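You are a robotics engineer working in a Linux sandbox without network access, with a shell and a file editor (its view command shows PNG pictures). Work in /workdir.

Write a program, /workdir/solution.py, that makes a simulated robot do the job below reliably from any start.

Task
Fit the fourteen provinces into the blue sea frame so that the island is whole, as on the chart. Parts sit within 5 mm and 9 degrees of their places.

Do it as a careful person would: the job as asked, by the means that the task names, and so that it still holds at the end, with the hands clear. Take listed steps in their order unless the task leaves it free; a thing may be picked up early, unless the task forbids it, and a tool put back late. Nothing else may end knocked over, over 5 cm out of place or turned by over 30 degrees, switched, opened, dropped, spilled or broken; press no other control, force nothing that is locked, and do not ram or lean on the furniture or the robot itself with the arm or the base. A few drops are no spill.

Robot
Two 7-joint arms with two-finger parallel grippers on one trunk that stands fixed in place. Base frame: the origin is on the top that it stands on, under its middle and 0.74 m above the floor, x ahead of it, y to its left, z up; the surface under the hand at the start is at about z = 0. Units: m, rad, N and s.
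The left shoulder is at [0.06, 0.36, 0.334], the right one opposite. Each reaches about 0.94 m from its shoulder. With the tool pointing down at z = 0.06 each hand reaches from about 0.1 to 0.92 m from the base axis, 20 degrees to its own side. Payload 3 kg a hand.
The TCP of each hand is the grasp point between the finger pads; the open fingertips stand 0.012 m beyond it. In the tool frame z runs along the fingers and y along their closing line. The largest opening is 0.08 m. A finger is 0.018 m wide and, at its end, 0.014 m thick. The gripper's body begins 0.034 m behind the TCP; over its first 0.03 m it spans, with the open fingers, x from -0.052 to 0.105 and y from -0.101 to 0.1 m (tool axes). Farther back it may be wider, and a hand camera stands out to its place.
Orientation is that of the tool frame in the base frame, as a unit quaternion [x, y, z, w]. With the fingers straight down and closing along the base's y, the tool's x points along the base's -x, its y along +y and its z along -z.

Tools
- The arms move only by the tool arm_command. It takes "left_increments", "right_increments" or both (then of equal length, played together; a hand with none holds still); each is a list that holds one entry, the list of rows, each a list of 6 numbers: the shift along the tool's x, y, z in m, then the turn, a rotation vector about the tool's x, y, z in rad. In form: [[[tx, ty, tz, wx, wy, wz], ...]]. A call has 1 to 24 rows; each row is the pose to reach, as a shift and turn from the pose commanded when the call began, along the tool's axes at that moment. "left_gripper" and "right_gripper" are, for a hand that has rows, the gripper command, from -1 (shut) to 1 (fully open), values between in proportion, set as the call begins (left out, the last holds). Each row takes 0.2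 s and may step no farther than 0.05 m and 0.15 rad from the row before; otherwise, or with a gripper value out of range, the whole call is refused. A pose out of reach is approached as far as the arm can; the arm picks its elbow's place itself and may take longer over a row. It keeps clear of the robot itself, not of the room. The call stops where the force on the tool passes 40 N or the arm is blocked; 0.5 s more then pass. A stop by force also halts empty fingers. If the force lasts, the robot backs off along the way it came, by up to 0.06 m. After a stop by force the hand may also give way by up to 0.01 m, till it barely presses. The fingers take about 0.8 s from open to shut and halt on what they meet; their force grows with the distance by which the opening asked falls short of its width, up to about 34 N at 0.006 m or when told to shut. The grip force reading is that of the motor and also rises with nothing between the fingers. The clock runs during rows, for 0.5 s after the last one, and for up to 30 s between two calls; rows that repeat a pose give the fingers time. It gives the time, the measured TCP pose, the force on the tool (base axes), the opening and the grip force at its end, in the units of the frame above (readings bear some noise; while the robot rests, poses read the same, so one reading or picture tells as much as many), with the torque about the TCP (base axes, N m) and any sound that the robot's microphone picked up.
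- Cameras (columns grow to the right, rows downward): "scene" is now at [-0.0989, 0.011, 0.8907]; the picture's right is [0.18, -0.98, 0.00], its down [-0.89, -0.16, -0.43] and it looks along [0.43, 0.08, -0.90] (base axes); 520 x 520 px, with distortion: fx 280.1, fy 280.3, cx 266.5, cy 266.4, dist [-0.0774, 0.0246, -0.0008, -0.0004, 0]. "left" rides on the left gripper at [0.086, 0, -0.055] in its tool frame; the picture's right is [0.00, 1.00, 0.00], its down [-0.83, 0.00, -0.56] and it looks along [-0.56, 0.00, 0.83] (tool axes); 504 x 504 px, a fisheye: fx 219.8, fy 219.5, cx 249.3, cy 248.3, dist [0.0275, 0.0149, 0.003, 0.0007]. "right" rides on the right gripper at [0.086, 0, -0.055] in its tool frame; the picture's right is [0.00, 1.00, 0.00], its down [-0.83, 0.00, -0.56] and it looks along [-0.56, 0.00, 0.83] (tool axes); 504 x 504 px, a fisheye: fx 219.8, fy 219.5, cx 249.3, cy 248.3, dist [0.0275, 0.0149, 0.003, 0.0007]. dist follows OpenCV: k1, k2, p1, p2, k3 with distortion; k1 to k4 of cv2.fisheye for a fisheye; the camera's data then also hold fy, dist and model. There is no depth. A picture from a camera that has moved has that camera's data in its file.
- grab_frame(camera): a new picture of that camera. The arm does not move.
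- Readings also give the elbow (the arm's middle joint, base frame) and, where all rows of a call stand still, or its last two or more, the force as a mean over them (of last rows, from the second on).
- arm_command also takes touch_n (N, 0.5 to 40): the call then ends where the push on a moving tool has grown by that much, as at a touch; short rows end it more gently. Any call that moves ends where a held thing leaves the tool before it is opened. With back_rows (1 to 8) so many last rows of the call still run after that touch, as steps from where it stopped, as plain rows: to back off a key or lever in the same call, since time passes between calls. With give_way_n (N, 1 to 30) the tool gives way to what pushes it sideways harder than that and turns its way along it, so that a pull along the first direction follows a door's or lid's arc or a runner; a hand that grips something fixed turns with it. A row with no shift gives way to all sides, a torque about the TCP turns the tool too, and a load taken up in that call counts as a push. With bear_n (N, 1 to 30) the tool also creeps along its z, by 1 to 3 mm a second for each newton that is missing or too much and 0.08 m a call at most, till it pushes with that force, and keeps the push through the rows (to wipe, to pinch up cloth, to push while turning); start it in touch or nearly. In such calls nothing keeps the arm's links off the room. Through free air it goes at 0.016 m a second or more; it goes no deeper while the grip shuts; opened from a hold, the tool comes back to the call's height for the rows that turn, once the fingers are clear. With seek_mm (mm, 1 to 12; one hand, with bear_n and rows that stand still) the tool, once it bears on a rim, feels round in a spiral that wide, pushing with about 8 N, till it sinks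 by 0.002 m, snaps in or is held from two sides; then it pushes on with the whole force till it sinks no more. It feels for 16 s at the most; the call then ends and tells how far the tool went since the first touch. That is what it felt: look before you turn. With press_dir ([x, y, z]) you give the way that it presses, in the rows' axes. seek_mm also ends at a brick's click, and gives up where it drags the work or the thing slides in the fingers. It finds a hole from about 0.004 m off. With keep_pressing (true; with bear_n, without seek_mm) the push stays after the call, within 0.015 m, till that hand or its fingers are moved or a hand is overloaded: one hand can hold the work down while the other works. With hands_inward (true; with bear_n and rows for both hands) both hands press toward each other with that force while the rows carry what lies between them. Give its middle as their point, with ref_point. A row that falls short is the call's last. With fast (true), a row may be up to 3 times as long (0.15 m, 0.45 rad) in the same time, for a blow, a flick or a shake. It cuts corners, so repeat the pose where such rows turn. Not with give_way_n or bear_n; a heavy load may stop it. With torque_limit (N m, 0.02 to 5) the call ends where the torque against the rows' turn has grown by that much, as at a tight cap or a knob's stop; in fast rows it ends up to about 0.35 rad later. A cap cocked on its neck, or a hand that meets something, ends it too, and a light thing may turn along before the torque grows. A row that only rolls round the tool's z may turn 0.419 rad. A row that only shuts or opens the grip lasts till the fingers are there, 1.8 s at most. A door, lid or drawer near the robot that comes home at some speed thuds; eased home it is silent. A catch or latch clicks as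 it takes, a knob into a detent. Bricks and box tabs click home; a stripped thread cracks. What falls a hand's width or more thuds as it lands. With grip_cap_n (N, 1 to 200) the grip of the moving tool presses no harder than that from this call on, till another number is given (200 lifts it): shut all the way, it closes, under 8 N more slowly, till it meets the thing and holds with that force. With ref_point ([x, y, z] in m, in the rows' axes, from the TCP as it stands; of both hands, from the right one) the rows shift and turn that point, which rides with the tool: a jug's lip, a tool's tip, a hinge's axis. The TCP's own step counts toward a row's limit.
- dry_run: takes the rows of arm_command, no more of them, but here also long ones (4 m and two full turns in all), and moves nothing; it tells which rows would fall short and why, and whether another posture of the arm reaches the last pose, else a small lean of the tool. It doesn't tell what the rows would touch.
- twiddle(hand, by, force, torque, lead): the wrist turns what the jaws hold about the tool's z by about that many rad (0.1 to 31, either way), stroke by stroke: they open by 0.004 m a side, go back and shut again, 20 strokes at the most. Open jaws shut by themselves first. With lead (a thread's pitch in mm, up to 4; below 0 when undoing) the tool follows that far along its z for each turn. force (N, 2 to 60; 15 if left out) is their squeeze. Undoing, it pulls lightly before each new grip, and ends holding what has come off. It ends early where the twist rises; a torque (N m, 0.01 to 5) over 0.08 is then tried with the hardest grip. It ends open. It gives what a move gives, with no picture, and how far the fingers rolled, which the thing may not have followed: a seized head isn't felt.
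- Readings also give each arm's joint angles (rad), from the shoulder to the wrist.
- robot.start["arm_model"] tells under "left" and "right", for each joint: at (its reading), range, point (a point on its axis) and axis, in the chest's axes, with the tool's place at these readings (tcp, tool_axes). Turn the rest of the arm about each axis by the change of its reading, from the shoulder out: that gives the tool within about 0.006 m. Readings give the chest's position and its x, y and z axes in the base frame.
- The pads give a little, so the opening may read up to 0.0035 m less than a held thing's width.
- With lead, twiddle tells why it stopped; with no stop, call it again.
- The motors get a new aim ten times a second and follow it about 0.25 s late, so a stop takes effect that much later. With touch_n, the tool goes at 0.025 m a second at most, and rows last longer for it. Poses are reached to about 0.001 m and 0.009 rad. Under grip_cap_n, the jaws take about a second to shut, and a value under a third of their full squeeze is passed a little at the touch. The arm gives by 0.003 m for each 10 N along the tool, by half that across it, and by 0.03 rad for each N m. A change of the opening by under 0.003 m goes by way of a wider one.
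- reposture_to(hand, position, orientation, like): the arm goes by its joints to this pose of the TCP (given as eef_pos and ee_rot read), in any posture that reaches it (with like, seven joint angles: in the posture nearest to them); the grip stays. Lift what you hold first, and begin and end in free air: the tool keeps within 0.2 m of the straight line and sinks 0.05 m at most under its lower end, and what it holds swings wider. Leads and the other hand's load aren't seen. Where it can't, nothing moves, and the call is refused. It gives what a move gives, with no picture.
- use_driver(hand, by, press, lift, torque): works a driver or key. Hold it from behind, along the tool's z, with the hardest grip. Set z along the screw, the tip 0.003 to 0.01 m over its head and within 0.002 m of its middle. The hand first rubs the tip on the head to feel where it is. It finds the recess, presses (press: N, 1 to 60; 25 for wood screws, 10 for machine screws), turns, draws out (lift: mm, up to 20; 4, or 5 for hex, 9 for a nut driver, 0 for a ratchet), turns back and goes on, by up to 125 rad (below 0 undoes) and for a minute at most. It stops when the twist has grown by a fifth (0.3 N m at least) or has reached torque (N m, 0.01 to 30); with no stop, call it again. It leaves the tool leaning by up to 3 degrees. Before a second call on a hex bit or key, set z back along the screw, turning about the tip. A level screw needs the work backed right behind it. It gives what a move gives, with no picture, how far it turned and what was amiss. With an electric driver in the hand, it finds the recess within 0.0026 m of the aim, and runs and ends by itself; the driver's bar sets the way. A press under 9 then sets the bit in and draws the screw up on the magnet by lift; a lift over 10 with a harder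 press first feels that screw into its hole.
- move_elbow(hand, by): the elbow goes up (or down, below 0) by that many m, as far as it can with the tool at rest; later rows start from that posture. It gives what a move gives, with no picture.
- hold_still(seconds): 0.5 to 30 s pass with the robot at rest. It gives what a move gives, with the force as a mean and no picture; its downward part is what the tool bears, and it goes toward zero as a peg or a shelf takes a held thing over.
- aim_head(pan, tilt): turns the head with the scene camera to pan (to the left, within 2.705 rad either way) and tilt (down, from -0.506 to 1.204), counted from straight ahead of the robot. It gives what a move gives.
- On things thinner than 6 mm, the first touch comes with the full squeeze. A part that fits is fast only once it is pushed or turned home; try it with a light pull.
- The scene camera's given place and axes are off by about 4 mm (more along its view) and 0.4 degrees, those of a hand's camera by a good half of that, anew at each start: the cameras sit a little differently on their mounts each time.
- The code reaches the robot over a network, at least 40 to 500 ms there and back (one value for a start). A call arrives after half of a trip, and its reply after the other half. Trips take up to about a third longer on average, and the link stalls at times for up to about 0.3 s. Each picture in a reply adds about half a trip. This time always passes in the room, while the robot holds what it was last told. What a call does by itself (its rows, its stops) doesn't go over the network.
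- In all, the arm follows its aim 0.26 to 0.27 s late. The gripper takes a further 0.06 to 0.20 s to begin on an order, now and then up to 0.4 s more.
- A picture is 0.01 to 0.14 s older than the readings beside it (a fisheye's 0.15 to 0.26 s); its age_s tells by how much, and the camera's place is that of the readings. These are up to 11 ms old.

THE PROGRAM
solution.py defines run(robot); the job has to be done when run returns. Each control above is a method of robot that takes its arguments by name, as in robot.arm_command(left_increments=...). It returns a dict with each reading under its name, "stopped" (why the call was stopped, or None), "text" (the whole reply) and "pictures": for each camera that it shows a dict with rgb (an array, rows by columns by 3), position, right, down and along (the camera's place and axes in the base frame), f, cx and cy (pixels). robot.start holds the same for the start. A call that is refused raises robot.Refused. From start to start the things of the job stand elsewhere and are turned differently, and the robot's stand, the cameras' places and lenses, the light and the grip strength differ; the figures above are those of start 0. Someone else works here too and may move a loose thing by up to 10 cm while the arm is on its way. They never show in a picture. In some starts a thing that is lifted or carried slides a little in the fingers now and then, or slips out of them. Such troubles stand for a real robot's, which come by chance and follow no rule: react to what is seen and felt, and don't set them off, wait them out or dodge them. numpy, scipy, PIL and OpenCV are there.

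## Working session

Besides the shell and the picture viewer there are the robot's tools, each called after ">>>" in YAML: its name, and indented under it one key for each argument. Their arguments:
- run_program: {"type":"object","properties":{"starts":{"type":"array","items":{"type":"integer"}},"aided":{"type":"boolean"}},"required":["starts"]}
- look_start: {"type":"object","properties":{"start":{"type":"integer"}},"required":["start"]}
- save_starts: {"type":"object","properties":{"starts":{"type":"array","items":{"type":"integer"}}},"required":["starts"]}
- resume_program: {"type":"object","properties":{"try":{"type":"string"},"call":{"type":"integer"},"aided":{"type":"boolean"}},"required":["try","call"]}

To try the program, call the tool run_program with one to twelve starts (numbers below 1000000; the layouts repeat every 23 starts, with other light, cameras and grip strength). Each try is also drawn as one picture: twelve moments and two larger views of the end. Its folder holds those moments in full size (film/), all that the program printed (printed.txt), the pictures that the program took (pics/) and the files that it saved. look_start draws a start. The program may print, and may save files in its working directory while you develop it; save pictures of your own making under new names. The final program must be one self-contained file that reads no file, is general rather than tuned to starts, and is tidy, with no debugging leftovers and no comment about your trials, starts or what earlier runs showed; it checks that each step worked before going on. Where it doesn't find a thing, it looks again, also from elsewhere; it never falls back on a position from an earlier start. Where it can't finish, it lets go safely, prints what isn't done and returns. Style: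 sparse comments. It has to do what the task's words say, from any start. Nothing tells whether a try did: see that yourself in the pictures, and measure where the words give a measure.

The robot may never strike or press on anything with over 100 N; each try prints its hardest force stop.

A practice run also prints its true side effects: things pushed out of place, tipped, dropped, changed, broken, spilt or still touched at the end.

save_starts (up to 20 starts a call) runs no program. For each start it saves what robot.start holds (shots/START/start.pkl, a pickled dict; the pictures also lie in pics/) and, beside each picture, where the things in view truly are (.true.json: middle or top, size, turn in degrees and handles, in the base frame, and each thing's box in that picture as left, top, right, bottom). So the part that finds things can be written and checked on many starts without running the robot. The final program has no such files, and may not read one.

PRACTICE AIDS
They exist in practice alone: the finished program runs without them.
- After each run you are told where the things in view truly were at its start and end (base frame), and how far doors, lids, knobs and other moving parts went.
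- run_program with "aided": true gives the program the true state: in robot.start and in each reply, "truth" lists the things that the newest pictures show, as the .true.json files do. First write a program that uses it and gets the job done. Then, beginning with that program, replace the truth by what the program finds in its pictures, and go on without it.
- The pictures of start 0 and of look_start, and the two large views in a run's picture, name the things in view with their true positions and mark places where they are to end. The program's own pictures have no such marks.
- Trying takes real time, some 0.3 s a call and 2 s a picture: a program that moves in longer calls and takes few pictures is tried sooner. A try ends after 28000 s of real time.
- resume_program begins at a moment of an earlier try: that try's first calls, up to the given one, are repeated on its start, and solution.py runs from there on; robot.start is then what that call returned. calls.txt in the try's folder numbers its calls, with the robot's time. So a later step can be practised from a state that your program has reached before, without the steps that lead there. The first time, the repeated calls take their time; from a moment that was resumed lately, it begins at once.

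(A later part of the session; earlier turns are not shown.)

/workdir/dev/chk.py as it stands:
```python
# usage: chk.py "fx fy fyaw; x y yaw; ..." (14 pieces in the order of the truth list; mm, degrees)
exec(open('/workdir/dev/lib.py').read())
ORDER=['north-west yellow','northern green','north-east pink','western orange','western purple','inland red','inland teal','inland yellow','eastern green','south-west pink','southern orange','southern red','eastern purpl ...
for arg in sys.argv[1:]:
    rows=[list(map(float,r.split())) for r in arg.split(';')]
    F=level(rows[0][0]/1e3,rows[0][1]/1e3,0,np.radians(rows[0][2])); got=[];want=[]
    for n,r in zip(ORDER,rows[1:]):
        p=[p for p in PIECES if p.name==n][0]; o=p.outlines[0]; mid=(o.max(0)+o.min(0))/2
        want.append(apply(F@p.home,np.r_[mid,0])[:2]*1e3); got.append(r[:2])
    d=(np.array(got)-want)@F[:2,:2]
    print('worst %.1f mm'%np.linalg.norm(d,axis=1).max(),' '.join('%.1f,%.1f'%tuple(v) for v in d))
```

View /workdir/runs/032_start144/film.png

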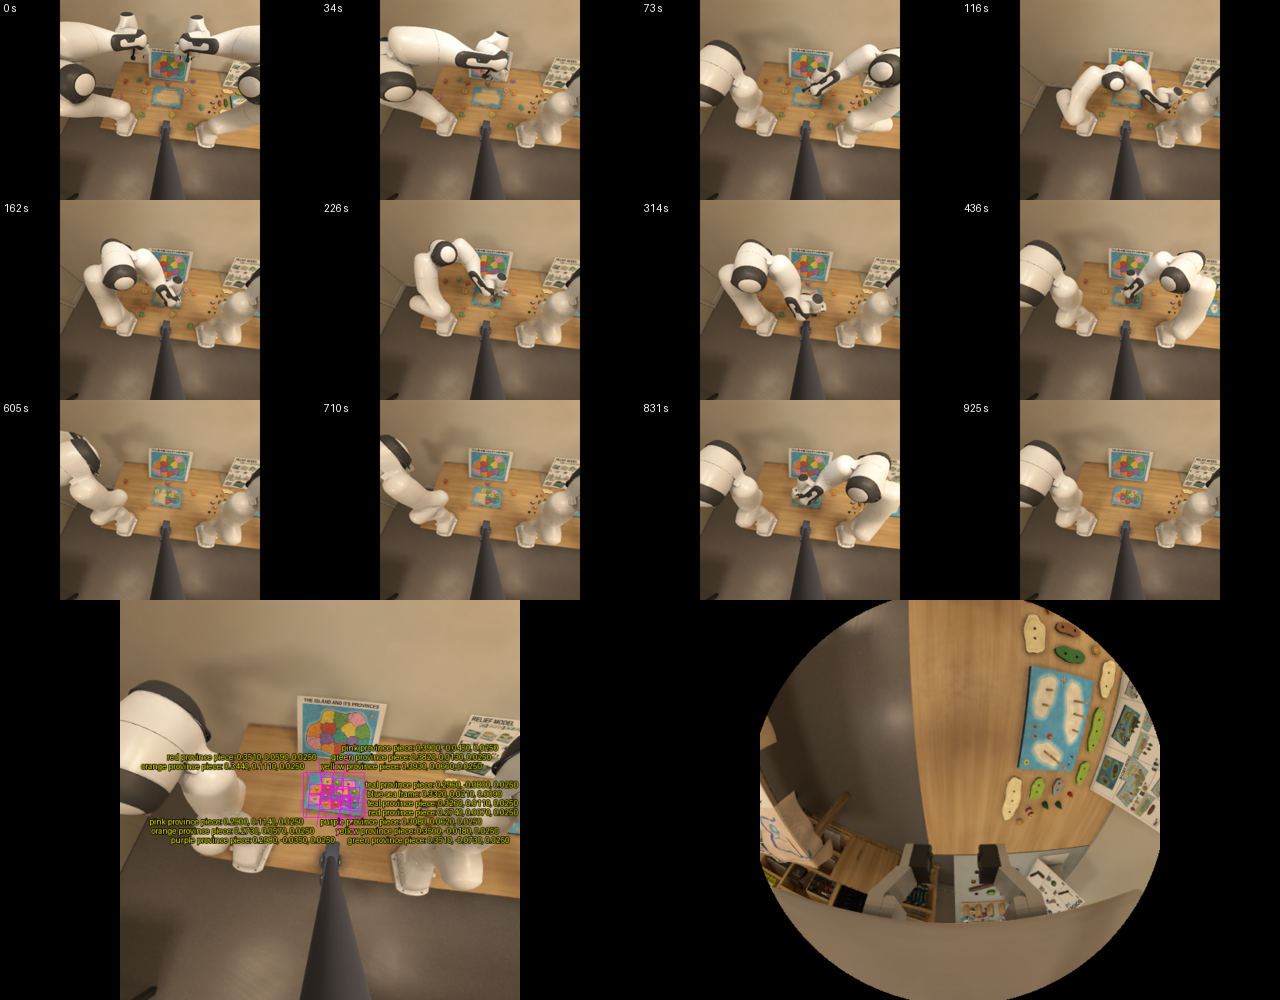

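>>> run_program:
  starts: [147,148,149,150,151,152,153,154,155,156,157,158]
  aided: false

```text
start 147: the program ran to its end; ended at 699 s after 526 calls; force stops 0; side effects: none; picture: runs/033_start147/film.png
truly, at the start (base frame, m): blue sea frame middle [0.35, -0.005, 0.009], turned -93.0 degrees; yellow province piece middle [0.332, 0.303, 0.014], turned 150.0 degrees; green province piece middle [0.361, 0.464, 0.014], turned 56.0 degrees; pink province piece middle [0.367, -0.341, 0.014], turned -146.0 degrees; orange province piece middle [0.281, -0.222, 0.014], turned -167.0 degrees; purple province piece middle [0.489, 0.313, 0.014], turned 162.0 degrees; red province piece middle [0.63, 0.336, 0.014], turned -81.0 degrees; teal province piece middle [0.317, 0.193, 0.014], turned 3.0 degrees; yellow province piece middle [0.386, -0.228, 0.014], turned 99.0 degrees; green province piece middle [0.139, -0.206, 0.014], turned 14.0 degrees; pink province piece middle [0.465, 0.394, 0.014], turned 176.0 degrees; orange province piece middle [0.157, 0.255, 0.014], turned -17.0 degrees; red province piece middle [0.408, 0.193, 0.014], turned -16.0 degrees; purple province piece middle [0.128, 0.018, 0.014], turned -140.0 degrees; teal province piece middle [0.477, -0.34, 0.014], turned -32.0 degrees; island chart middle [0.587, 0.011, 0.133], turned -93.0 degrees
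truly, at the end (base frame, m): blue sea frame middle [0.35, -0.005, 0.009], turned -93.0 degrees; yellow province piece middle [0.412, 0.038, 0.025], turned -94.0 degrees; green province piece middle [0.4, -0.016, 0.025], turned -93.0 degrees; pink province piece middle [0.406, -0.073, 0.025], turned -95.0 degrees; orange province piece middle [0.365, 0.085, 0.025], turned -94.0 degrees; purple province piece middle [0.327, 0.036, 0.025], turned -94.0 degrees; red province piece middle [0.37, 0.032, 0.025], turned -94.0 degrees; teal province piece middle [0.343, -0.016, 0.025], turned -93.0 degrees; yellow province piece middle [0.365, -0.045, 0.025], turned -93.0 degrees; green province piece middle [0.364, -0.1, 0.025], turned -93.0 degrees; pink province piece middle [0.312, 0.09, 0.025], turned -93.0 degrees; orange province piece middle [0.292, 0.032, 0.025], turned -94.0 degrees; red province piece middle [0.291, -0.017, 0.025], turned -93.0 degrees; purple province piece middle [0.313, -0.06, 0.025], turned -93.0 degrees; teal province piece middle [0.309, -0.104, 0.025], turned -93.0 degrees
The inland yellow province needs another go: it is not where it was.

start 148: the program ran to its end; ended at 550 s after 457 calls; force stops 0; side effects: none; picture: runs/033_start148/film.png
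truly, at the start (base frame, m): blue sea frame middle [0.373, 0.02, 0.009], turned -94.0 degrees; yellow province piece middle [0.351, 0.353, 0.014], turned -147.0 degrees; green province piece middle [0.064, 0.144, 0.014], turned -45.0 degrees; pink province piece middle [0.497, -0.371, 0.014], turned 160.0 degrees; orange province piece middle [0.318, -0.248, 0.014], turned 2.0 degrees; purple province piece middle [0.51, 0.5, 0.014], turned -94.0 degrees; red province piece middle [0.537, 0.357, 0.014], turned -28.0 degrees; teal province piece middle [0.244, 0.396, 0.014], turned -11.0 degrees; yellow province piece middle [0.147, 0.039, 0.014], turned 117.0 degrees; green province piece middle [0.218, -0.274, 0.014], turned -13.0 degrees; pink province piece middle [0.387, 0.26, 0.014], turned 178.0 degrees; orange province piece middle [0.309, 0.489, 0.014], turned 163.0 degrees; red province piece middle [0.469, 0.245, 0.014], turned -19.0 degrees; purple province piece middle [0.478, -0.227, 0.014], turned 43.0 degrees; teal province piece middle [0.178, -0.177, 0.014], turned 111.0 degrees; island chart middle [0.641, 0.04, 0.133], turned -90.0 degrees
truly, at the end (base frame, m): blue sea frame middle [0.373, 0.019, 0.009], turned -94.0 degrees; yellow province piece middle [0.436, 0.06, 0.025], turned -95.0 degrees; green province piece middle [0.423, 0.008, 0.025], turned -94.0 degrees; pink province piece middle [0.428, -0.05, 0.025], turned -94.0 degrees; orange province piece middle [0.39, 0.108, 0.025], turned -96.0 degrees; purple province piece middle [0.352, 0.061, 0.025], turned -94.0 degrees; red province piece middle [0.393, 0.055, 0.025], turned -95.0 degrees; teal province piece middle [0.367, 0.009, 0.025], turned -94.0 degrees; yellow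 province piece middle [0.389, -0.021, 0.025], turned -94.0 degrees; green province piece middle [0.387, -0.076, 0.025], turned -94.0 degrees; pink province piece middle [0.336, 0.114, 0.025], turned -94.0 degrees; orange province piece middle [0.316, 0.058, 0.025], turned -94.0 degrees; red province piece middle [0.315, 0.008, 0.025], turned -94.0 degrees; purple province piece middle [0.336, -0.035, 0.025], turned -94.0 degrees; teal province piece middle [0.331, -0.08, 0.025], turned -94.0 degrees

start 149: the program ran to its end; ended at 974 s after 583 calls; force stops 0; side effects: none; picture: runs/033_start149/film.png
truly, at the start (base frame, m): blue sea frame middle [0.146, 0.194, 0.009], turned -178.0 degrees; yellow province piece middle [0.338, 0.458, 0.014], turned -152.0 degrees; green province piece middle [0.099, 0.471, 0.014], turned 0.0 degrees; pink province piece middle [0.457, -0.024, 0.014], turned 120.0 degrees; orange province piece middle [0.354, -0.1, 0.014], turned -158.0 degrees; purple province piece middle [0.4, 0.657, 0.014], turned -88.0 degrees; red province piece middle [0.583, 0.711, 0.014], turned 146.0 degrees; teal province piece middle [0.219, 0.51, 0.014], turned -3.0 degrees; yellow province piece middle [0.366, 0.098, 0.014], turned -178.0 degrees; green province piece middle [0.25, -0.047, 0.014], turned 172.0 degrees; pink province piece middle [0.477, 0.423, 0.014], turned -106.0 degrees; orange province piece middle [0.086, 0.561, 0.014], turned -118.0 degrees; red province piece middle [0.562, 0.615, 0.014], turned -60.0 degrees; purple province piece middle [0.456, 0.088, 0.014], turned -68.0 degrees; teal province piece middle [0.396, 0.182, 0.014], turned -57.0 degrees; island chart middle [0.651,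 0.293, 0.133], turned -90.0 degrees
truly, at the end (base frame, m): blue sea frame middle [0.161, 0.164, 0.009], turned -180.0 degrees; yellow province piece middle [0.206, 0.104, 0.025], turned 179.0 degrees; green province piece middle [0.154, 0.113, 0.025], turned 179.0 degrees; pink province piece middle [0.096, 0.104, 0.025], turned 180.0 degrees; orange province piece middle [0.25, 0.154, 0.025], turned 180.0 degrees; purple province piece middle [0.2, 0.189, 0.025], turned 180.0 degrees; red province piece middle [0.198, 0.146, 0.025], turned 179.0 degrees; teal province piece middle [0.15, 0.17, 0.025], turned -179.0 degrees; yellow province piece middle [0.122, 0.145, 0.025], turned -179.0 degrees; green province piece middle [0.066, 0.143, 0.025], turned -180.0 degrees; pink province piece middle [0.253, 0.208, 0.025], turned -180.0 degrees; orange province piece middle [0.193, 0.224, 0.025], turned -180.0 degrees; red province piece middle [0.144, 0.221, 0.025], turned -179.0 degrees; purple province piece middle [0.103, 0.197, 0.025], turned -180.0 degrees; teal province piece middle [0.058, 0.198, 0.025], turned -180.0 degrees

start 150: the program ran to its end; ended at 681 s after 508 calls; force stops 0; side effects: none; picture: runs/033_start150/film.png
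truly, at the start (base frame, m): blue sea frame middle [0.38, 0.279, 0.009], turned 0.0 degrees; yellow province piece middle [0.403, 0.595, 0.014], turned 150.0 degrees; green province piece middle [0.165, 0.25, 0.014], turned 12.0 degrees; pink province piece middle [0.193, 0.079, 0.014], turned 22.0 degrees; orange province piece middle [0.044, 0.132, 0.014], turned 169.0 degrees; purple province piece middle [0.297, 0.664, 0.014], turned -106.0 degrees; red province piece middle [0.282, 0.453, 0.014], turned 113.0 degrees; teal province piece middle [0.436, 0.499, 0.014], turned 66.0 degrees; yellow province piece middle [0.334, -0.032, 0.014], turned 163.0 degrees; green province piece middle [0.18, -0.038, 0.014], turned 133.0 degrees; pink province piece middle [0.572, 0.51, 0.014], turned -13.0 degrees; orange province piece middle [0.173, 0.54, 0.014], turned -110.0 degrees; red province piece middle [0.42, 0.77, 0.014], turned 53.0 degrees; purple province piece middle [0.451, 0.05, 0.014], turned -174.0 degrees; teal province piece middle [0.314, 0.096, 0.014], turned 90.0 degrees; island chart middle [0.644, 0.246, 0.133], turned -88.0 degrees
truly, at the end (base frame, m): blue sea frame middle [0.38, 0.279, 0.009], turned 0.0 degrees; yellow province piece middle [0.335, 0.339, 0.025], turned -1.0 degrees; green province piece middle [0.388, 0.329, 0.025], turned -1.0 degrees; pink province piece middle [0.446, 0.337, 0.025], turned -1.0 degrees; orange province piece middle [0.29, 0.29, 0.025], turned -2.0 degrees; purple province piece middle [0.34, 0.254, 0.025], turned -1.0 degrees; red province piece middle [0.342, 0.297, 0.025], turned -1.0 degrees; teal province piece middle [0.391, 0.272, 0.025], turned 0.0 degrees; yellow province piece middle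 [0.419, 0.297, 0.025], turned -1.0 degrees; green province piece middle [0.475, 0.298, 0.025], turned 0.0 degrees; pink province piece middle [0.288, 0.236, 0.025], turned -1.0 degrees; orange province piece middle [0.347, 0.22, 0.025], turned -1.0 degrees; red province piece middle [0.396, 0.222, 0.025], turned 0.0 degrees; purple province piece middle [0.437, 0.245, 0.025], turned -1.0 degrees; teal province piece middle [0.481, 0.243, 0.025], turned -1.0 degrees
The inland red province needs another go: the left arm has no room.

start 151: the program ran to its end; ended at 616 s after 476 calls; force stops 0; side effects: none; picture: runs/033_start151/film.png
truly, at the start (base frame, m): blue sea frame middle [0.37, -0.095, 0.009], turned -97.0 degrees; yellow province piece middle [0.411, 0.166, 0.014], turned -169.0 degrees; green province piece middle [0.169, 0.27, 0.014], turned 137.0 degrees; pink province piece middle [0.49, -0.455, 0.014], turned 147.0 degrees; orange province piece middle [0.306, -0.344, 0.014], turned -100.0 degrees; purple province piece middle [0.438, 0.37, 0.014], turned -102.0 degrees; red province piece middle [0.27, 0.28, 0.014], turned -92.0 degrees; teal province piece middle [0.672, 0.161, 0.014], turned -144.0 degrees; yellow province piece middle [0.179, -0.193, 0.014], turned -21.0 degrees; green province piece middle [0.196, -0.065, 0.014], turned 71.0 degrees; pink province piece middle [0.455, 0.254, 0.014], turned 23.0 degrees; orange province piece middle [0.098, 0.131, 0.014], turned 162.0 degrees; red province piece middle [0.501, 0.112, 0.014], turned -125.0 degrees; purple province piece middle [0.437, -0.337, 0.014], turned -14.0 degrees; teal province piece middle [0.282, -0.453, 0.014], turned 89.0 degrees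; island chart middle [0.64, -0.163, 0.133], turned -92.0 degrees
truly, at the end (base frame, m): blue sea frame middle [0.37, -0.095, 0.009], turned -97.0 degrees; yellow province piece middle [0.435, -0.058, 0.025], turned -98.0 degrees; green province piece middle [0.42, -0.109, 0.025], turned -98.0 degrees; pink province piece middle [0.421, -0.167, 0.025], turned -99.0 degrees; orange province piece middle [0.392, -0.008, 0.025], turned -98.0 degrees; purple province piece middle [0.351, -0.053, 0.025], turned -97.0 degrees; red province piece middle [0.393, -0.06, 0.025], turned -98.0 degrees; teal province piece middle [0.362, -0.105, 0.025], turned -98.0 degrees; yellow province piece middle [0.383, -0.136, 0.025], turned -97.0 degrees; green province piece middle [0.377, -0.191, 0.025], turned -98.0 degrees; pink province piece middle [0.338, 0.002, 0.025], turned -97.0 degrees; orange province piece middle [0.315, -0.054, 0.025], turned -97.0 degrees; red province piece middle [0.311, -0.103, 0.025], turned -97.0 degrees; purple province piece middle [0.329, -0.148, 0.025], turned -98.0 degrees; teal province piece middle [0.322, -0.191, 0.025], turned -98.0 degrees; round sand layer middle [0.244, -0.696, 0.006], turned -86.0 degrees

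start 152: the program ran to its end; ended at 577 s after 481 calls; force stops 0; side effects: none; picture: runs/033_start152/film.png
truly, at the start (base frame, m): blue sea frame middle [0.335, -0.018, 0.009], turned -90.0 degrees; yellow province piece middle [0.308, 0.314, 0.014], turned 179.0 degrees; green province piece middle [0.438, 0.422, 0.014], turned 169.0 degrees; pink province piece middle [0.53, -0.336, 0.014], turned 80.0 degrees; orange province piece middle [0.245, -0.223, 0.014], turned 154.0 degrees; purple province piece middle [0.249, 0.239, 0.014], turned 7.0 degrees; red province piece middle [0.313, 0.384, 0.014], turned 173.0 degrees; teal province piece middle [0.597, 0.31, 0.014], turned -110.0 degrees; yellow province piece middle [0.366, -0.251, 0.014], turned -73.0 degrees; green province piece middle [0.102, -0.141, 0.014], turned -56.0 degrees; pink province piece middle [0.489, 0.279, 0.014], turned 115.0 degrees; orange province piece middle [0.149, 0.065, 0.014], turned -79.0 degrees; red province piece middle [0.44, 0.178, 0.014], turned -104.0 degrees; purple province piece middle [0.457, -0.228, 0.014], turned 87.0 degrees; teal province piece middle [0.441, -0.434, 0.014], turned -25.0 degrees; island chart middle [0.652, -0.014, 0.133], turned -90.0 degrees
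truly, at the end (base frame, m): blue sea frame middle [0.335, -0.018, 0.009], turned -90.0 degrees; yellow province piece middle [0.394, 0.028, 0.025], turned -90.0 degrees; green province piece middle [0.385, -0.025, 0.025], turned -90.0 degrees; pink province piece middle [0.394, -0.083, 0.025], turned -92.0 degrees; orange province piece middle [0.344, 0.072, 0.025], turned -90.0 degrees; purple province piece middle [0.309, 0.021, 0.025], turned -91.0 degrees; red province piece middle [0.352, 0.02, 0.025], turned -92.0 degrees; teal province piece middle [0.328, -0.029, 0.025], turned -89.0 degrees; yellow province piece middle [0.352, -0.056, 0.025], turned -90.0 degrees; green province piece middle [0.355, -0.112, 0.025], turned -89.0 degrees; pink province piece middle [0.29, 0.073, 0.025], turned -90.0 degrees; orange province piece middle [0.275, 0.015, 0.025], turned -90.0 degrees; red province piece middle [0.277, -0.035, 0.025], turned -90.0 degrees; purple province piece middle [0.302, -0.076, 0.025], turned -90.0 degrees; teal province piece middle [0.3, -0.121, 0.025], turned -90.0 degrees
The eastern purple province needs another go: it is not where it was.

start 153: the program ran to its end; ended at 644 s after 463 calls; force stops 0; side effects: none; picture: runs/033_start153/film.png
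truly, at the start (base frame, m): blue sea frame middle [0.287, -0.06, 0.009], turned -90.0 degrees; yellow province piece middle [0.303, 0.258, 0.014], turned -170.0 degrees; green province piece middle [0.145, 0.237, 0.014], turned 35.0 degrees; pink province piece middle [0.27, -0.351, 0.014], turned 179.0 degrees; orange province piece middle [0.125, -0.02, 0.014], turned -12.0 degrees; purple province piece middle [0.328, 0.341, 0.014], turned 12.0 degrees; red province piece middle [0.413, 0.257, 0.014], turned 108.0 degrees; teal province piece middle [0.25, 0.141, 0.014], turned 10.0 degrees; yellow province piece middle [0.425, -0.417, 0.014], turned -101.0 degrees; green province piece middle [0.158, -0.27, 0.014], turned -82.0 degrees; pink province piece middle [0.577, 0.207, 0.014], turned -5.0 degrees; orange province piece middle [0.356, 0.137, 0.014], turned -15.0 degrees; red province piece middle [0.447, -0.09, 0.014], turned 15.0 degrees; purple province piece middle [0.435, -0.267, 0.014], turned -151.0 degrees; teal province piece middle [0.332, -0.273, 0.014], turned 78.0 degrees; island chart middle [0.597, -0.091, 0.133], turned -91.0 degrees
truly, at the end (base frame, m): blue sea frame middle [0.287, -0.06, 0.009], turned -90.0 degrees; yellow province piece middle [0.347, -0.015, 0.025], turned -91.0 degrees; green province piece middle [0.338, -0.068, 0.025], turned -90.0 degrees; pink province piece middle [0.347, -0.125, 0.025], turned -91.0 degrees; orange province piece middle [0.298, 0.029, 0.025], turned -91.0 degrees; purple province piece middle [0.262, -0.021, 0.025], turned -90.0 degrees; red province piece middle [0.305, -0.024, 0.025], turned -91.0 degrees; teal province piece middle [0.281, -0.071, 0.025], turned -90.0 degrees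; yellow province piece middle [0.306, -0.099, 0.025], turned -90.0 degrees; green province piece middle [0.307, -0.154, 0.025], turned -90.0 degrees; pink province piece middle [0.243, 0.032, 0.025], turned -91.0 degrees; orange province piece middle [0.227, -0.027, 0.025], turned -90.0 degrees; red province piece middle [0.23, -0.077, 0.025], turned -89.0 degrees; purple province piece middle [0.254, -0.118, 0.025], turned -90.0 degrees; teal province piece middle [0.253, -0.162, 0.025], turned -90.0 degrees; round sand layer middle [0.194, -0.646, 0.006], turned -86.0 degrees

start 154: the program ran to its end; ended at 649 s after 475 calls; force stops 0; side effects: none; picture: runs/033_start154/film.png
truly, at the start (base frame, m): blue sea frame middle [0.337, -0.01, 0.009], turned -90.0 degrees; yellow province piece middle [0.25, 0.259, 0.014], turned 176.0 degrees; green province piece middle [0.109, 0.111, 0.014], turned -143.0 degrees; pink province piece middle [0.475, -0.325, 0.014], turned -46.0 degrees; orange province piece middle [0.135, -0.053, 0.014], turned -144.0 degrees; purple province piece middle [0.388, 0.485, 0.014], turned -77.0 degrees; red province piece middle [0.537, 0.436, 0.014], turned 27.0 degrees; teal province piece middle [0.355, 0.197, 0.014], turned -7.0 degrees; yellow province piece middle [0.202, -0.376, 0.014], turned -51.0 degrees; green province piece middle [0.254, -0.234, 0.014], turned -149.0 degrees; pink province piece middle [0.493, 0.102, 0.014], turned 168.0 degrees; orange province piece middle [0.45, 0.274, 0.014], turned -173.0 degrees; red province piece middle [0.452, 0.192, 0.014], turned 26.0 degrees; purple province piece middle [0.375, -0.317, 0.014], turned 117.0 degrees; teal province piece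 middle [0.085, -0.164, 0.014], turned 110.0 degrees; island chart middle [0.641, -0.01, 0.133], turned -90.0 degrees
truly, at the end (base frame, m): blue sea frame middle [0.337, -0.01, 0.009], turned -90.0 degrees; yellow province piece middle [0.397, 0.036, 0.025], turned -91.0 degrees; green province piece middle [0.388, -0.018, 0.025], turned -90.0 degrees; pink province piece middle [0.397, -0.075, 0.025], turned -90.0 degrees; orange province piece middle [0.347, 0.079, 0.025], turned -90.0 degrees; purple province piece middle [0.313, 0.03, 0.025], turned -90.0 degrees; red province piece middle [0.355, 0.027, 0.025], turned -90.0 degrees; teal province piece middle [0.332, -0.021, 0.025], turned -90.0 degrees; yellow province piece middle [0.356, -0.049, 0.025], turned -90.0 degrees; green province piece middle [0.356, -0.105, 0.025], turned -90.0 degrees; pink province piece middle [0.293, 0.082, 0.025], turned -90.0 degrees; orange province piece middle [0.277, 0.024, 0.025], turned -89.0 degrees; red province piece middle [0.279, -0.026, 0.025], turned -89.0 degrees; purple province piece middle [0.303, -0.067, 0.025], turned -90.0 degrees; teal province piece middle [0.301, -0.112, 0.025], turned -90.0 degrees

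start 155: the program ran to its end; ended at 699 s after 545 calls; force stops 0; side effects: none; picture: runs/033_start155/film.png
truly, at the start (base frame, m): blue sea frame middle [0.255, -0.021, 0.009], turned -171.0 degrees; yellow province piece middle [0.375, 0.287, 0.014], turned -149.0 degrees; green province piece middle [0.259, 0.187, 0.014], turned -64.0 degrees; pink province piece middle [0.558, -0.32, 0.014], turned 115.0 degrees; orange province piece middle [0.226, -0.246, 0.014], turned -2.0 degrees; purple province piece middle [0.471, 0.139, 0.014], turned -91.0 degrees; red province piece middle [0.395, 0.435, 0.014], turned 78.0 degrees; teal province piece middle [0.47, -0.084, 0.014], turned -2.0 degrees; yellow province piece middle [0.309, -0.311, 0.014], turned -173.0 degrees; green province piece middle [0.036, -0.186, 0.014], turned 15.0 degrees; pink province piece middle [0.578, 0.292, 0.014], turned 91.0 degrees; orange province piece middle [0.059, 0.239, 0.014], turned 78.0 degrees; red province piece middle [0.473, 0.269, 0.014], turned -52.0 degrees; purple province piece middle [0.444, -0.263, 0.014], turned 19.0 degrees; teal province piece middle [0.319, -0.196, 0.014], turned -68.0 degrees; island chart middle [0.632, 0.0, 0.133], turned -92.0 degrees
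truly, at the end (base frame, m): blue sea frame middle [0.255, -0.021, 0.009], turned -171.0 degrees; yellow province piece middle [0.309, -0.073, 0.025], turned -172.0 degrees; green province piece middle [0.255, -0.073, 0.025], turned -170.0 degrees; pink province piece middle [0.2, -0.091, 0.025], turned -172.0 degrees; orange province piece middle [0.345, -0.017, 0.025], turned -172.0 degrees; purple province piece middle [0.291, 0.01, 0.025], turned -171.0 degrees; red province piece middle [0.294, -0.033, 0.025], turned -172.0 degrees; teal province piece middle [0.244, -0.017, 0.025], turned -171.0 degrees; yellow province piece middle [0.219, -0.045, 0.025], turned -170.0 degrees; green province piece middle [0.165, -0.056, 0.025], turned -171.0 degrees; pink province piece middle [0.339, 0.037, 0.025], turned -170.0 degrees; orange province piece middle [0.279, 0.043, 0.025], turned -171.0 degrees; red province piece middle [0.231, 0.033, 0.025], turned -171.0 degrees; purple province piece middle [0.193, 0.003, 0.025], turned -171.0 degrees; teal province piece middle [0.149, -0.003, 0.025], turned -171.0 degrees
The inland red province needs another go: it is not where it was.

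start 156: the program ran to its end; ended at 684 s after 543 calls; force stops 0; side effects: none; picture: runs/033_start156/film.png
truly, at the start (base frame, m): blue sea frame middle [0.373, 0.088, 0.009], turned -89.0 degrees; yellow province piece middle [0.387, 0.41, 0.014], turned 174.0 degrees; green province piece middle [0.185, 0.299, 0.014], turned 1.0 degrees; pink province piece middle [0.488, -0.239, 0.014], turned -109.0 degrees; orange province piece middle [0.184, -0.095, 0.014], turned 79.0 degrees; purple province piece middle [0.192, 0.208, 0.014], turned 91.0 degrees; red province piece middle [0.364, 0.499, 0.014], turned -116.0 degrees; teal province piece middle [0.299, 0.292, 0.014], turned 18.0 degrees; yellow province piece middle [0.275, -0.121, 0.014], turned -96.0 degrees; green province piece middle [0.143, -0.241, 0.014], turned -43.0 degrees; pink province piece middle [0.592, 0.366, 0.014], turned -96.0 degrees; red province piece middle [0.429, 0.326, 0.014], turned -60.0 degrees; purple province piece middle [0.389, -0.139, 0.014], turned -45.0 degrees; teal province piece middle [0.194, 0.061, 0.014], turned 12.0 degrees; island chart middle [0.635, 0.079, 0.133], turned -89.0 degrees; lighthouse lantern middle [0.408, -0.436, 0.011], turned -180.0 degrees
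truly, at the end (base frame, m): blue sea frame middle [0.373, 0.088, 0.009], turned -89.0 degrees; yellow province piece middle [0.431, 0.135, 0.025], turned -90.0 degrees; green province piece middle [0.424, 0.081, 0.025], turned -89.0 degrees; pink province piece middle [0.433, 0.024, 0.025], turned -90.0 degrees; orange province piece middle [0.382, 0.178, 0.025], turned -90.0 degrees; purple province piece middle [0.347, 0.128, 0.025], turned -90.0 degrees; red province piece middle [0.39, 0.126, 0.025], turned -90.0 degrees; teal province piece middle [0.367, 0.077, 0.025], turned -88.0 degrees; yellow province piece middle [0.391, 0.05, 0.025], turned -89.0 degrees; green province piece middle [0.394, -0.006, 0.025], turned -89.0 degrees; pink province piece middle [0.327, 0.179, 0.025], turned -88.0 degrees; orange province piece middle [0.312, 0.121, 0.025], turned -89.0 degrees; red province piece middle [0.315, 0.071, 0.025], turned -89.0 degrees; purple province piece middle [0.34, 0.03, 0.025], turned -89.0 degrees; teal province piece middle [0.339, -0.014, 0.025], turned -89.0 degrees
The southern orange province needs another go: it is not where it was.

start 157: the program ran to its end; ended at 712 s after 488 calls; force stops 0; side effects: none; picture: runs/033_start157/film.png
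truly, at the start (base frame, m): blue sea frame middle [0.336, 0.41, 0.009], turned -170.0 degrees; yellow province piece middle [0.35, 0.64, 0.014], turned -165.0 degrees; green province piece middle [0.246, 0.587, 0.014], turned -74.0 degrees; pink province piece middle [0.503, 0.078, 0.014], turned -17.0 degrees; orange province piece middle [0.194, 0.177, 0.014], turned 91.0 degrees; purple province piece middle [0.495, 0.726, 0.014], turned -138.0 degrees; teal province piece middle [0.411, 0.817, 0.014], turned 82.0 degrees; yellow province piece middle [0.401, 0.071, 0.014], turned 128.0 degrees; green province piece middle [0.266, 0.047, 0.014], turned -164.0 degrees; pink province piece middle [0.599, 0.708, 0.014], turned -63.0 degrees; orange province piece middle [0.342, 0.721, 0.014], turned 4.0 degrees; red province piece middle [0.436, 0.63, 0.014], turned 26.0 degrees; purple province piece middle [0.49, 0.205, 0.014], turned 63.0 degrees; teal province piece middle [0.328, 0.208, 0.014], turned 43.0 degrees; island chart middle [0.646, 0.382, 0.133], turned -89.0 degrees; lighthouse lantern middle [0.408, -0.136, 0.011], turned 180.0 degrees
truly, at the end (base frame, m): blue sea frame middle [0.336, 0.41, 0.009], turned -170.0 degrees; yellow province piece middle [0.391, 0.359, 0.025], turned -170.0 degrees; green province piece middle [0.337, 0.359, 0.025], turned -170.0 degrees; pink province piece middle [0.282, 0.339, 0.025], turned -171.0 degrees; orange province piece middle [0.426, 0.415, 0.025], turned -170.0 degrees; purple province piece middle [0.371, 0.442, 0.025], turned -171.0 degrees; red province piece middle [0.376, 0.399, 0.025], turned -170.0 degrees; teal province piece middle [0.324, 0.414, 0.025], turned -169.0 degrees; yellow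 province piece middle [0.301, 0.385, 0.025], turned -169.0 degrees; green province piece middle [0.247, 0.373, 0.025], turned -170.0 degrees; pink province piece middle [0.419, 0.469, 0.025], turned -169.0 degrees; orange province piece middle [0.358, 0.474, 0.025], turned -170.0 degrees; red province piece middle [0.31, 0.463, 0.025], turned -170.0 degrees; purple province piece middle [0.273, 0.433, 0.025], turned -170.0 degrees; teal province piece middle [0.229, 0.426, 0.025], turned -170.0 degrees
The southern red province needs another go: the left arm has no room.

start 158: the program ran to its end; ended at 755 s after 501 calls; force stops 0; side effects: none; picture: runs/033_start158/film.png
truly, at the start (base frame, m): blue sea frame middle [0.337, 0.04, 0.009], turned -90.0 degrees; yellow province piece middle [0.339, 0.228, 0.014], turned -178.0 degrees; green province piece middle [0.211, 0.241, 0.014], turned -155.0 degrees; pink province piece middle [0.523, -0.344, 0.014], turned -174.0 degrees; orange province piece middle [0.187, -0.105, 0.014], turned 90.0 degrees; purple province piece middle [0.507, 0.424, 0.014], turned -13.0 degrees; red province piece middle [0.173, 0.099, 0.014], turned -60.0 degrees; teal province piece middle [0.613, 0.337, 0.014], turned 85.0 degrees; yellow province piece middle [0.39, -0.355, 0.014], turned -172.0 degrees; green province piece middle [0.085, -0.136, 0.014], turned -178.0 degrees; pink province piece middle [0.233, 0.462, 0.014], turned 39.0 degrees; orange province piece middle [0.297, 0.353, 0.014], turned -29.0 degrees; red province piece middle [0.351, 0.524, 0.014], turned 93.0 degrees; purple province piece middle [0.382, -0.159, 0.014], turned -103.0 degrees; teal province piece middle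 [0.265, -0.199, 0.014], turned -55.0 degrees; island chart middle [0.624, -0.02, 0.133], turned -91.0 degrees
truly, at the end (base frame, m): blue sea frame middle [0.337, 0.04, 0.009], turned -90.0 degrees; yellow province piece middle [0.397, 0.086, 0.025], turned -90.0 degrees; green province piece middle [0.388, 0.032, 0.025], turned -90.0 degrees; pink province piece middle [0.397, -0.025, 0.025], turned -91.0 degrees; orange province piece middle [0.347, 0.13, 0.025], turned -91.0 degrees; purple province piece middle [0.313, 0.079, 0.025], turned -90.0 degrees; red province piece middle [0.355, 0.076, 0.025], turned -89.0 degrees; teal province piece middle [0.332, 0.028, 0.025], turned -90.0 degrees; yellow province piece middle [0.355, 0.001, 0.025], turned -91.0 degrees; green province piece middle [0.357, -0.055, 0.025], turned -91.0 degrees; pink province piece middle [0.294, 0.132, 0.025], turned -90.0 degrees; orange province piece middle [0.278, 0.073, 0.025], turned -90.0 degrees; red province piece middle [0.28, 0.023, 0.025], turned -89.0 degrees; purple province piece middle [0.304, -0.018, 0.025], turned -91.0 degrees; teal province piece middle [0.302, -0.062, 0.025], turned -90.0 degrees
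The western purple province needs another go: it does not go down.
The south-west pink province needs another go: it stayed behind.
```

```bash
cd /workdir; python3 dev/chk.py \
"350 -5 -93;412 38;400 -16;406 -73;365 85;327 36;370 32;343 -16;365 -45;364 -100;312 90;292 32;291 -17;313 -60;309 -104" \
"373 19 -94;436 60;423 8;428 -50;390 108;352 61;393 55;367 9;389 -21;387 -76;336 114;316 58;315 8;336 -35;331 -80" \
"161 164 -180;206 104;154 113;96 104;250 154;200 189;198 146;150 170;122 145;66 143;253 208;193 224;144 221;103 197;58 198" \
"380 279 0;335 339;388 329;446 337;290 290;340 254;342 297;391 272;419 297;475 298;288 236;347 220;396 222;437 245;481 243" \
"370 -95 -97;435 -58;420 -109;421 -167;392 -8;351 -53;393 -60;362 -105;383 -136;377 -191;338 2;315 -54;311 -103;329 -148;322 -191" \
"335 -18 -90;394 28;385 -25;394 -83;344 72;309 21;352 20;328 -29;352 -56;355 -112;290 73;275 15;277 -35;302 -76;300 -121" \
"287 -60 -90;347 -15;338 -68;347 -125;298 29;262 -21;305 -24;281 -71;306 -99;307 -154;243 32;227 -27;230 -77;254 -118;253 -162" \
"337 -10 -90;397 36;388 -18;397 -75;347 79;313 30;355 27;332 -21;356 -49;356 -105;293 82;277 24;279 -26;303 -67;301 -112" \
"255 -21 -171;309 -73;255 -73;200 -91;345 -17;291 10;294 -33;244 -17;219 -45;165 -56;339 37;279 43;231 33;193 3;149 -3" \
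"373 88 -89;431 135;424 81;433 24;382 178;347 128;390 126;367 77;391 50;394 -6;327 179;312 121;315 71;340 30;339 -14" \
"336 410 -170;391 359;337 359;282 339;426 415;371 442;376 399;324 414;301 385;247 373;419 469;358 474;310 463;273 433;229 426" \
"337 40 -90;397 86;388 32;397 -25;347 130;313 79;355 76;332 28;355 1;357 -55;294 132;278 73;280 23;304 -18;302 -62" | cut -c1-13; cmp solution.py dev/final_d.py && cmp solution.py runs/033_start158/solution.py && echo same; grep -nE "open\(|pickle|truth|dbg|import os" solution.py; ls runs/033_start158/film runs/033_start158/pics | tail -20
```

```text
worst 2.2 mm 
worst 2.1 mm 
worst 2.6 mm 
worst 2.4 mm 
worst 3.2 mm 
worst 3.0 mm 
worst 3.0 mm 
worst 2.5 mm 
worst 2.2 mm 
worst 2.1 mm 
worst 2.5 mm 
worst 2.7 mm 
same
491_left.json
491_left.png
500_left.json
500_left.png
506_left.json
506_left.png
516_left.json
516_left.png
519_left.json
519_left.png
529_left.json
529_left.png
533_left.json
533_left.png
542_left.json
542_left.png
545_left.json
545_left.png
548_left.json
548_left.png
```

View /workdir/runs/033_start158/film.png

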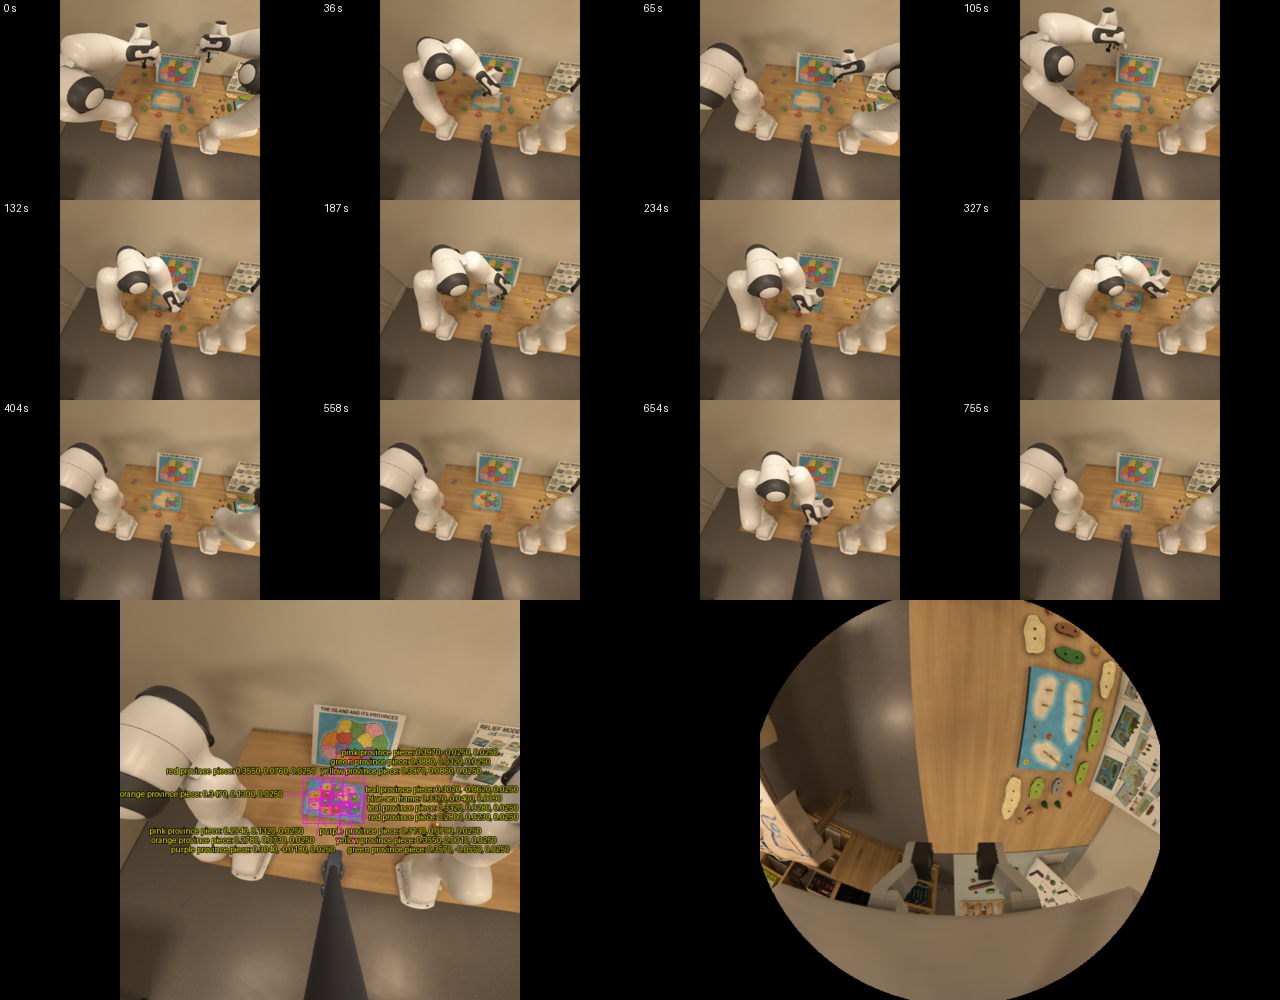

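View /workdir/runs/033_start158/pics/545_left.png

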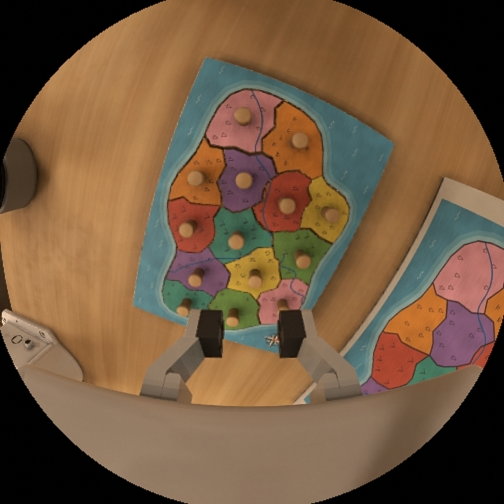

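```bash
cd /workdir; for d in runs/032_start* runs/033_start*; do [ -s $d/printed.txt ] && sed "s|^|${d#runs/}: |" $d/printed.txt | cut -c1-150; done; grep -c "Not done" runs/03[23]_start*/printed.txt | grep -v ':0'; wc -l solution.py
```

```text
032_start135: The south-east teal province needs another go: it is not where it was.
032_start135: The south-west pink province needs another go: it is not in the fingers as it should be.
032_start137: The western purple province needs another go: the right arm cannot get there: it found no way there; nothing moved.
032_start140: The eastern green province needs another go: it is not where it was.
032_start141: The inland teal province needs another go: the left arm has no room.
032_start141: The western orange province needs another go: it is not where it was.
032_start144: The north-west yellow province needs another go: the right arm did not arrive: stopped (right hand): the held thing left the tool; the c
032_start145: The southern orange province needs another go: it stayed behind.
033_start147: The inland yellow province needs another go: it is not where it was.
033_start150: The inland red province needs another go: the left arm has no room.
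033_start152: The eastern purple province needs another go: it is not where it was.
033_start155: The inland red province needs another go: it is not where it was.
033_start156: The southern orange province needs another go: it is not where it was.
033_start157: The southern red province needs another go: the left arm has no room.
033_start158: The western purple province needs another go: it does not go down.
033_start158: The south-west pink province needs another go: it stayed behind.
1500 solution.py
```

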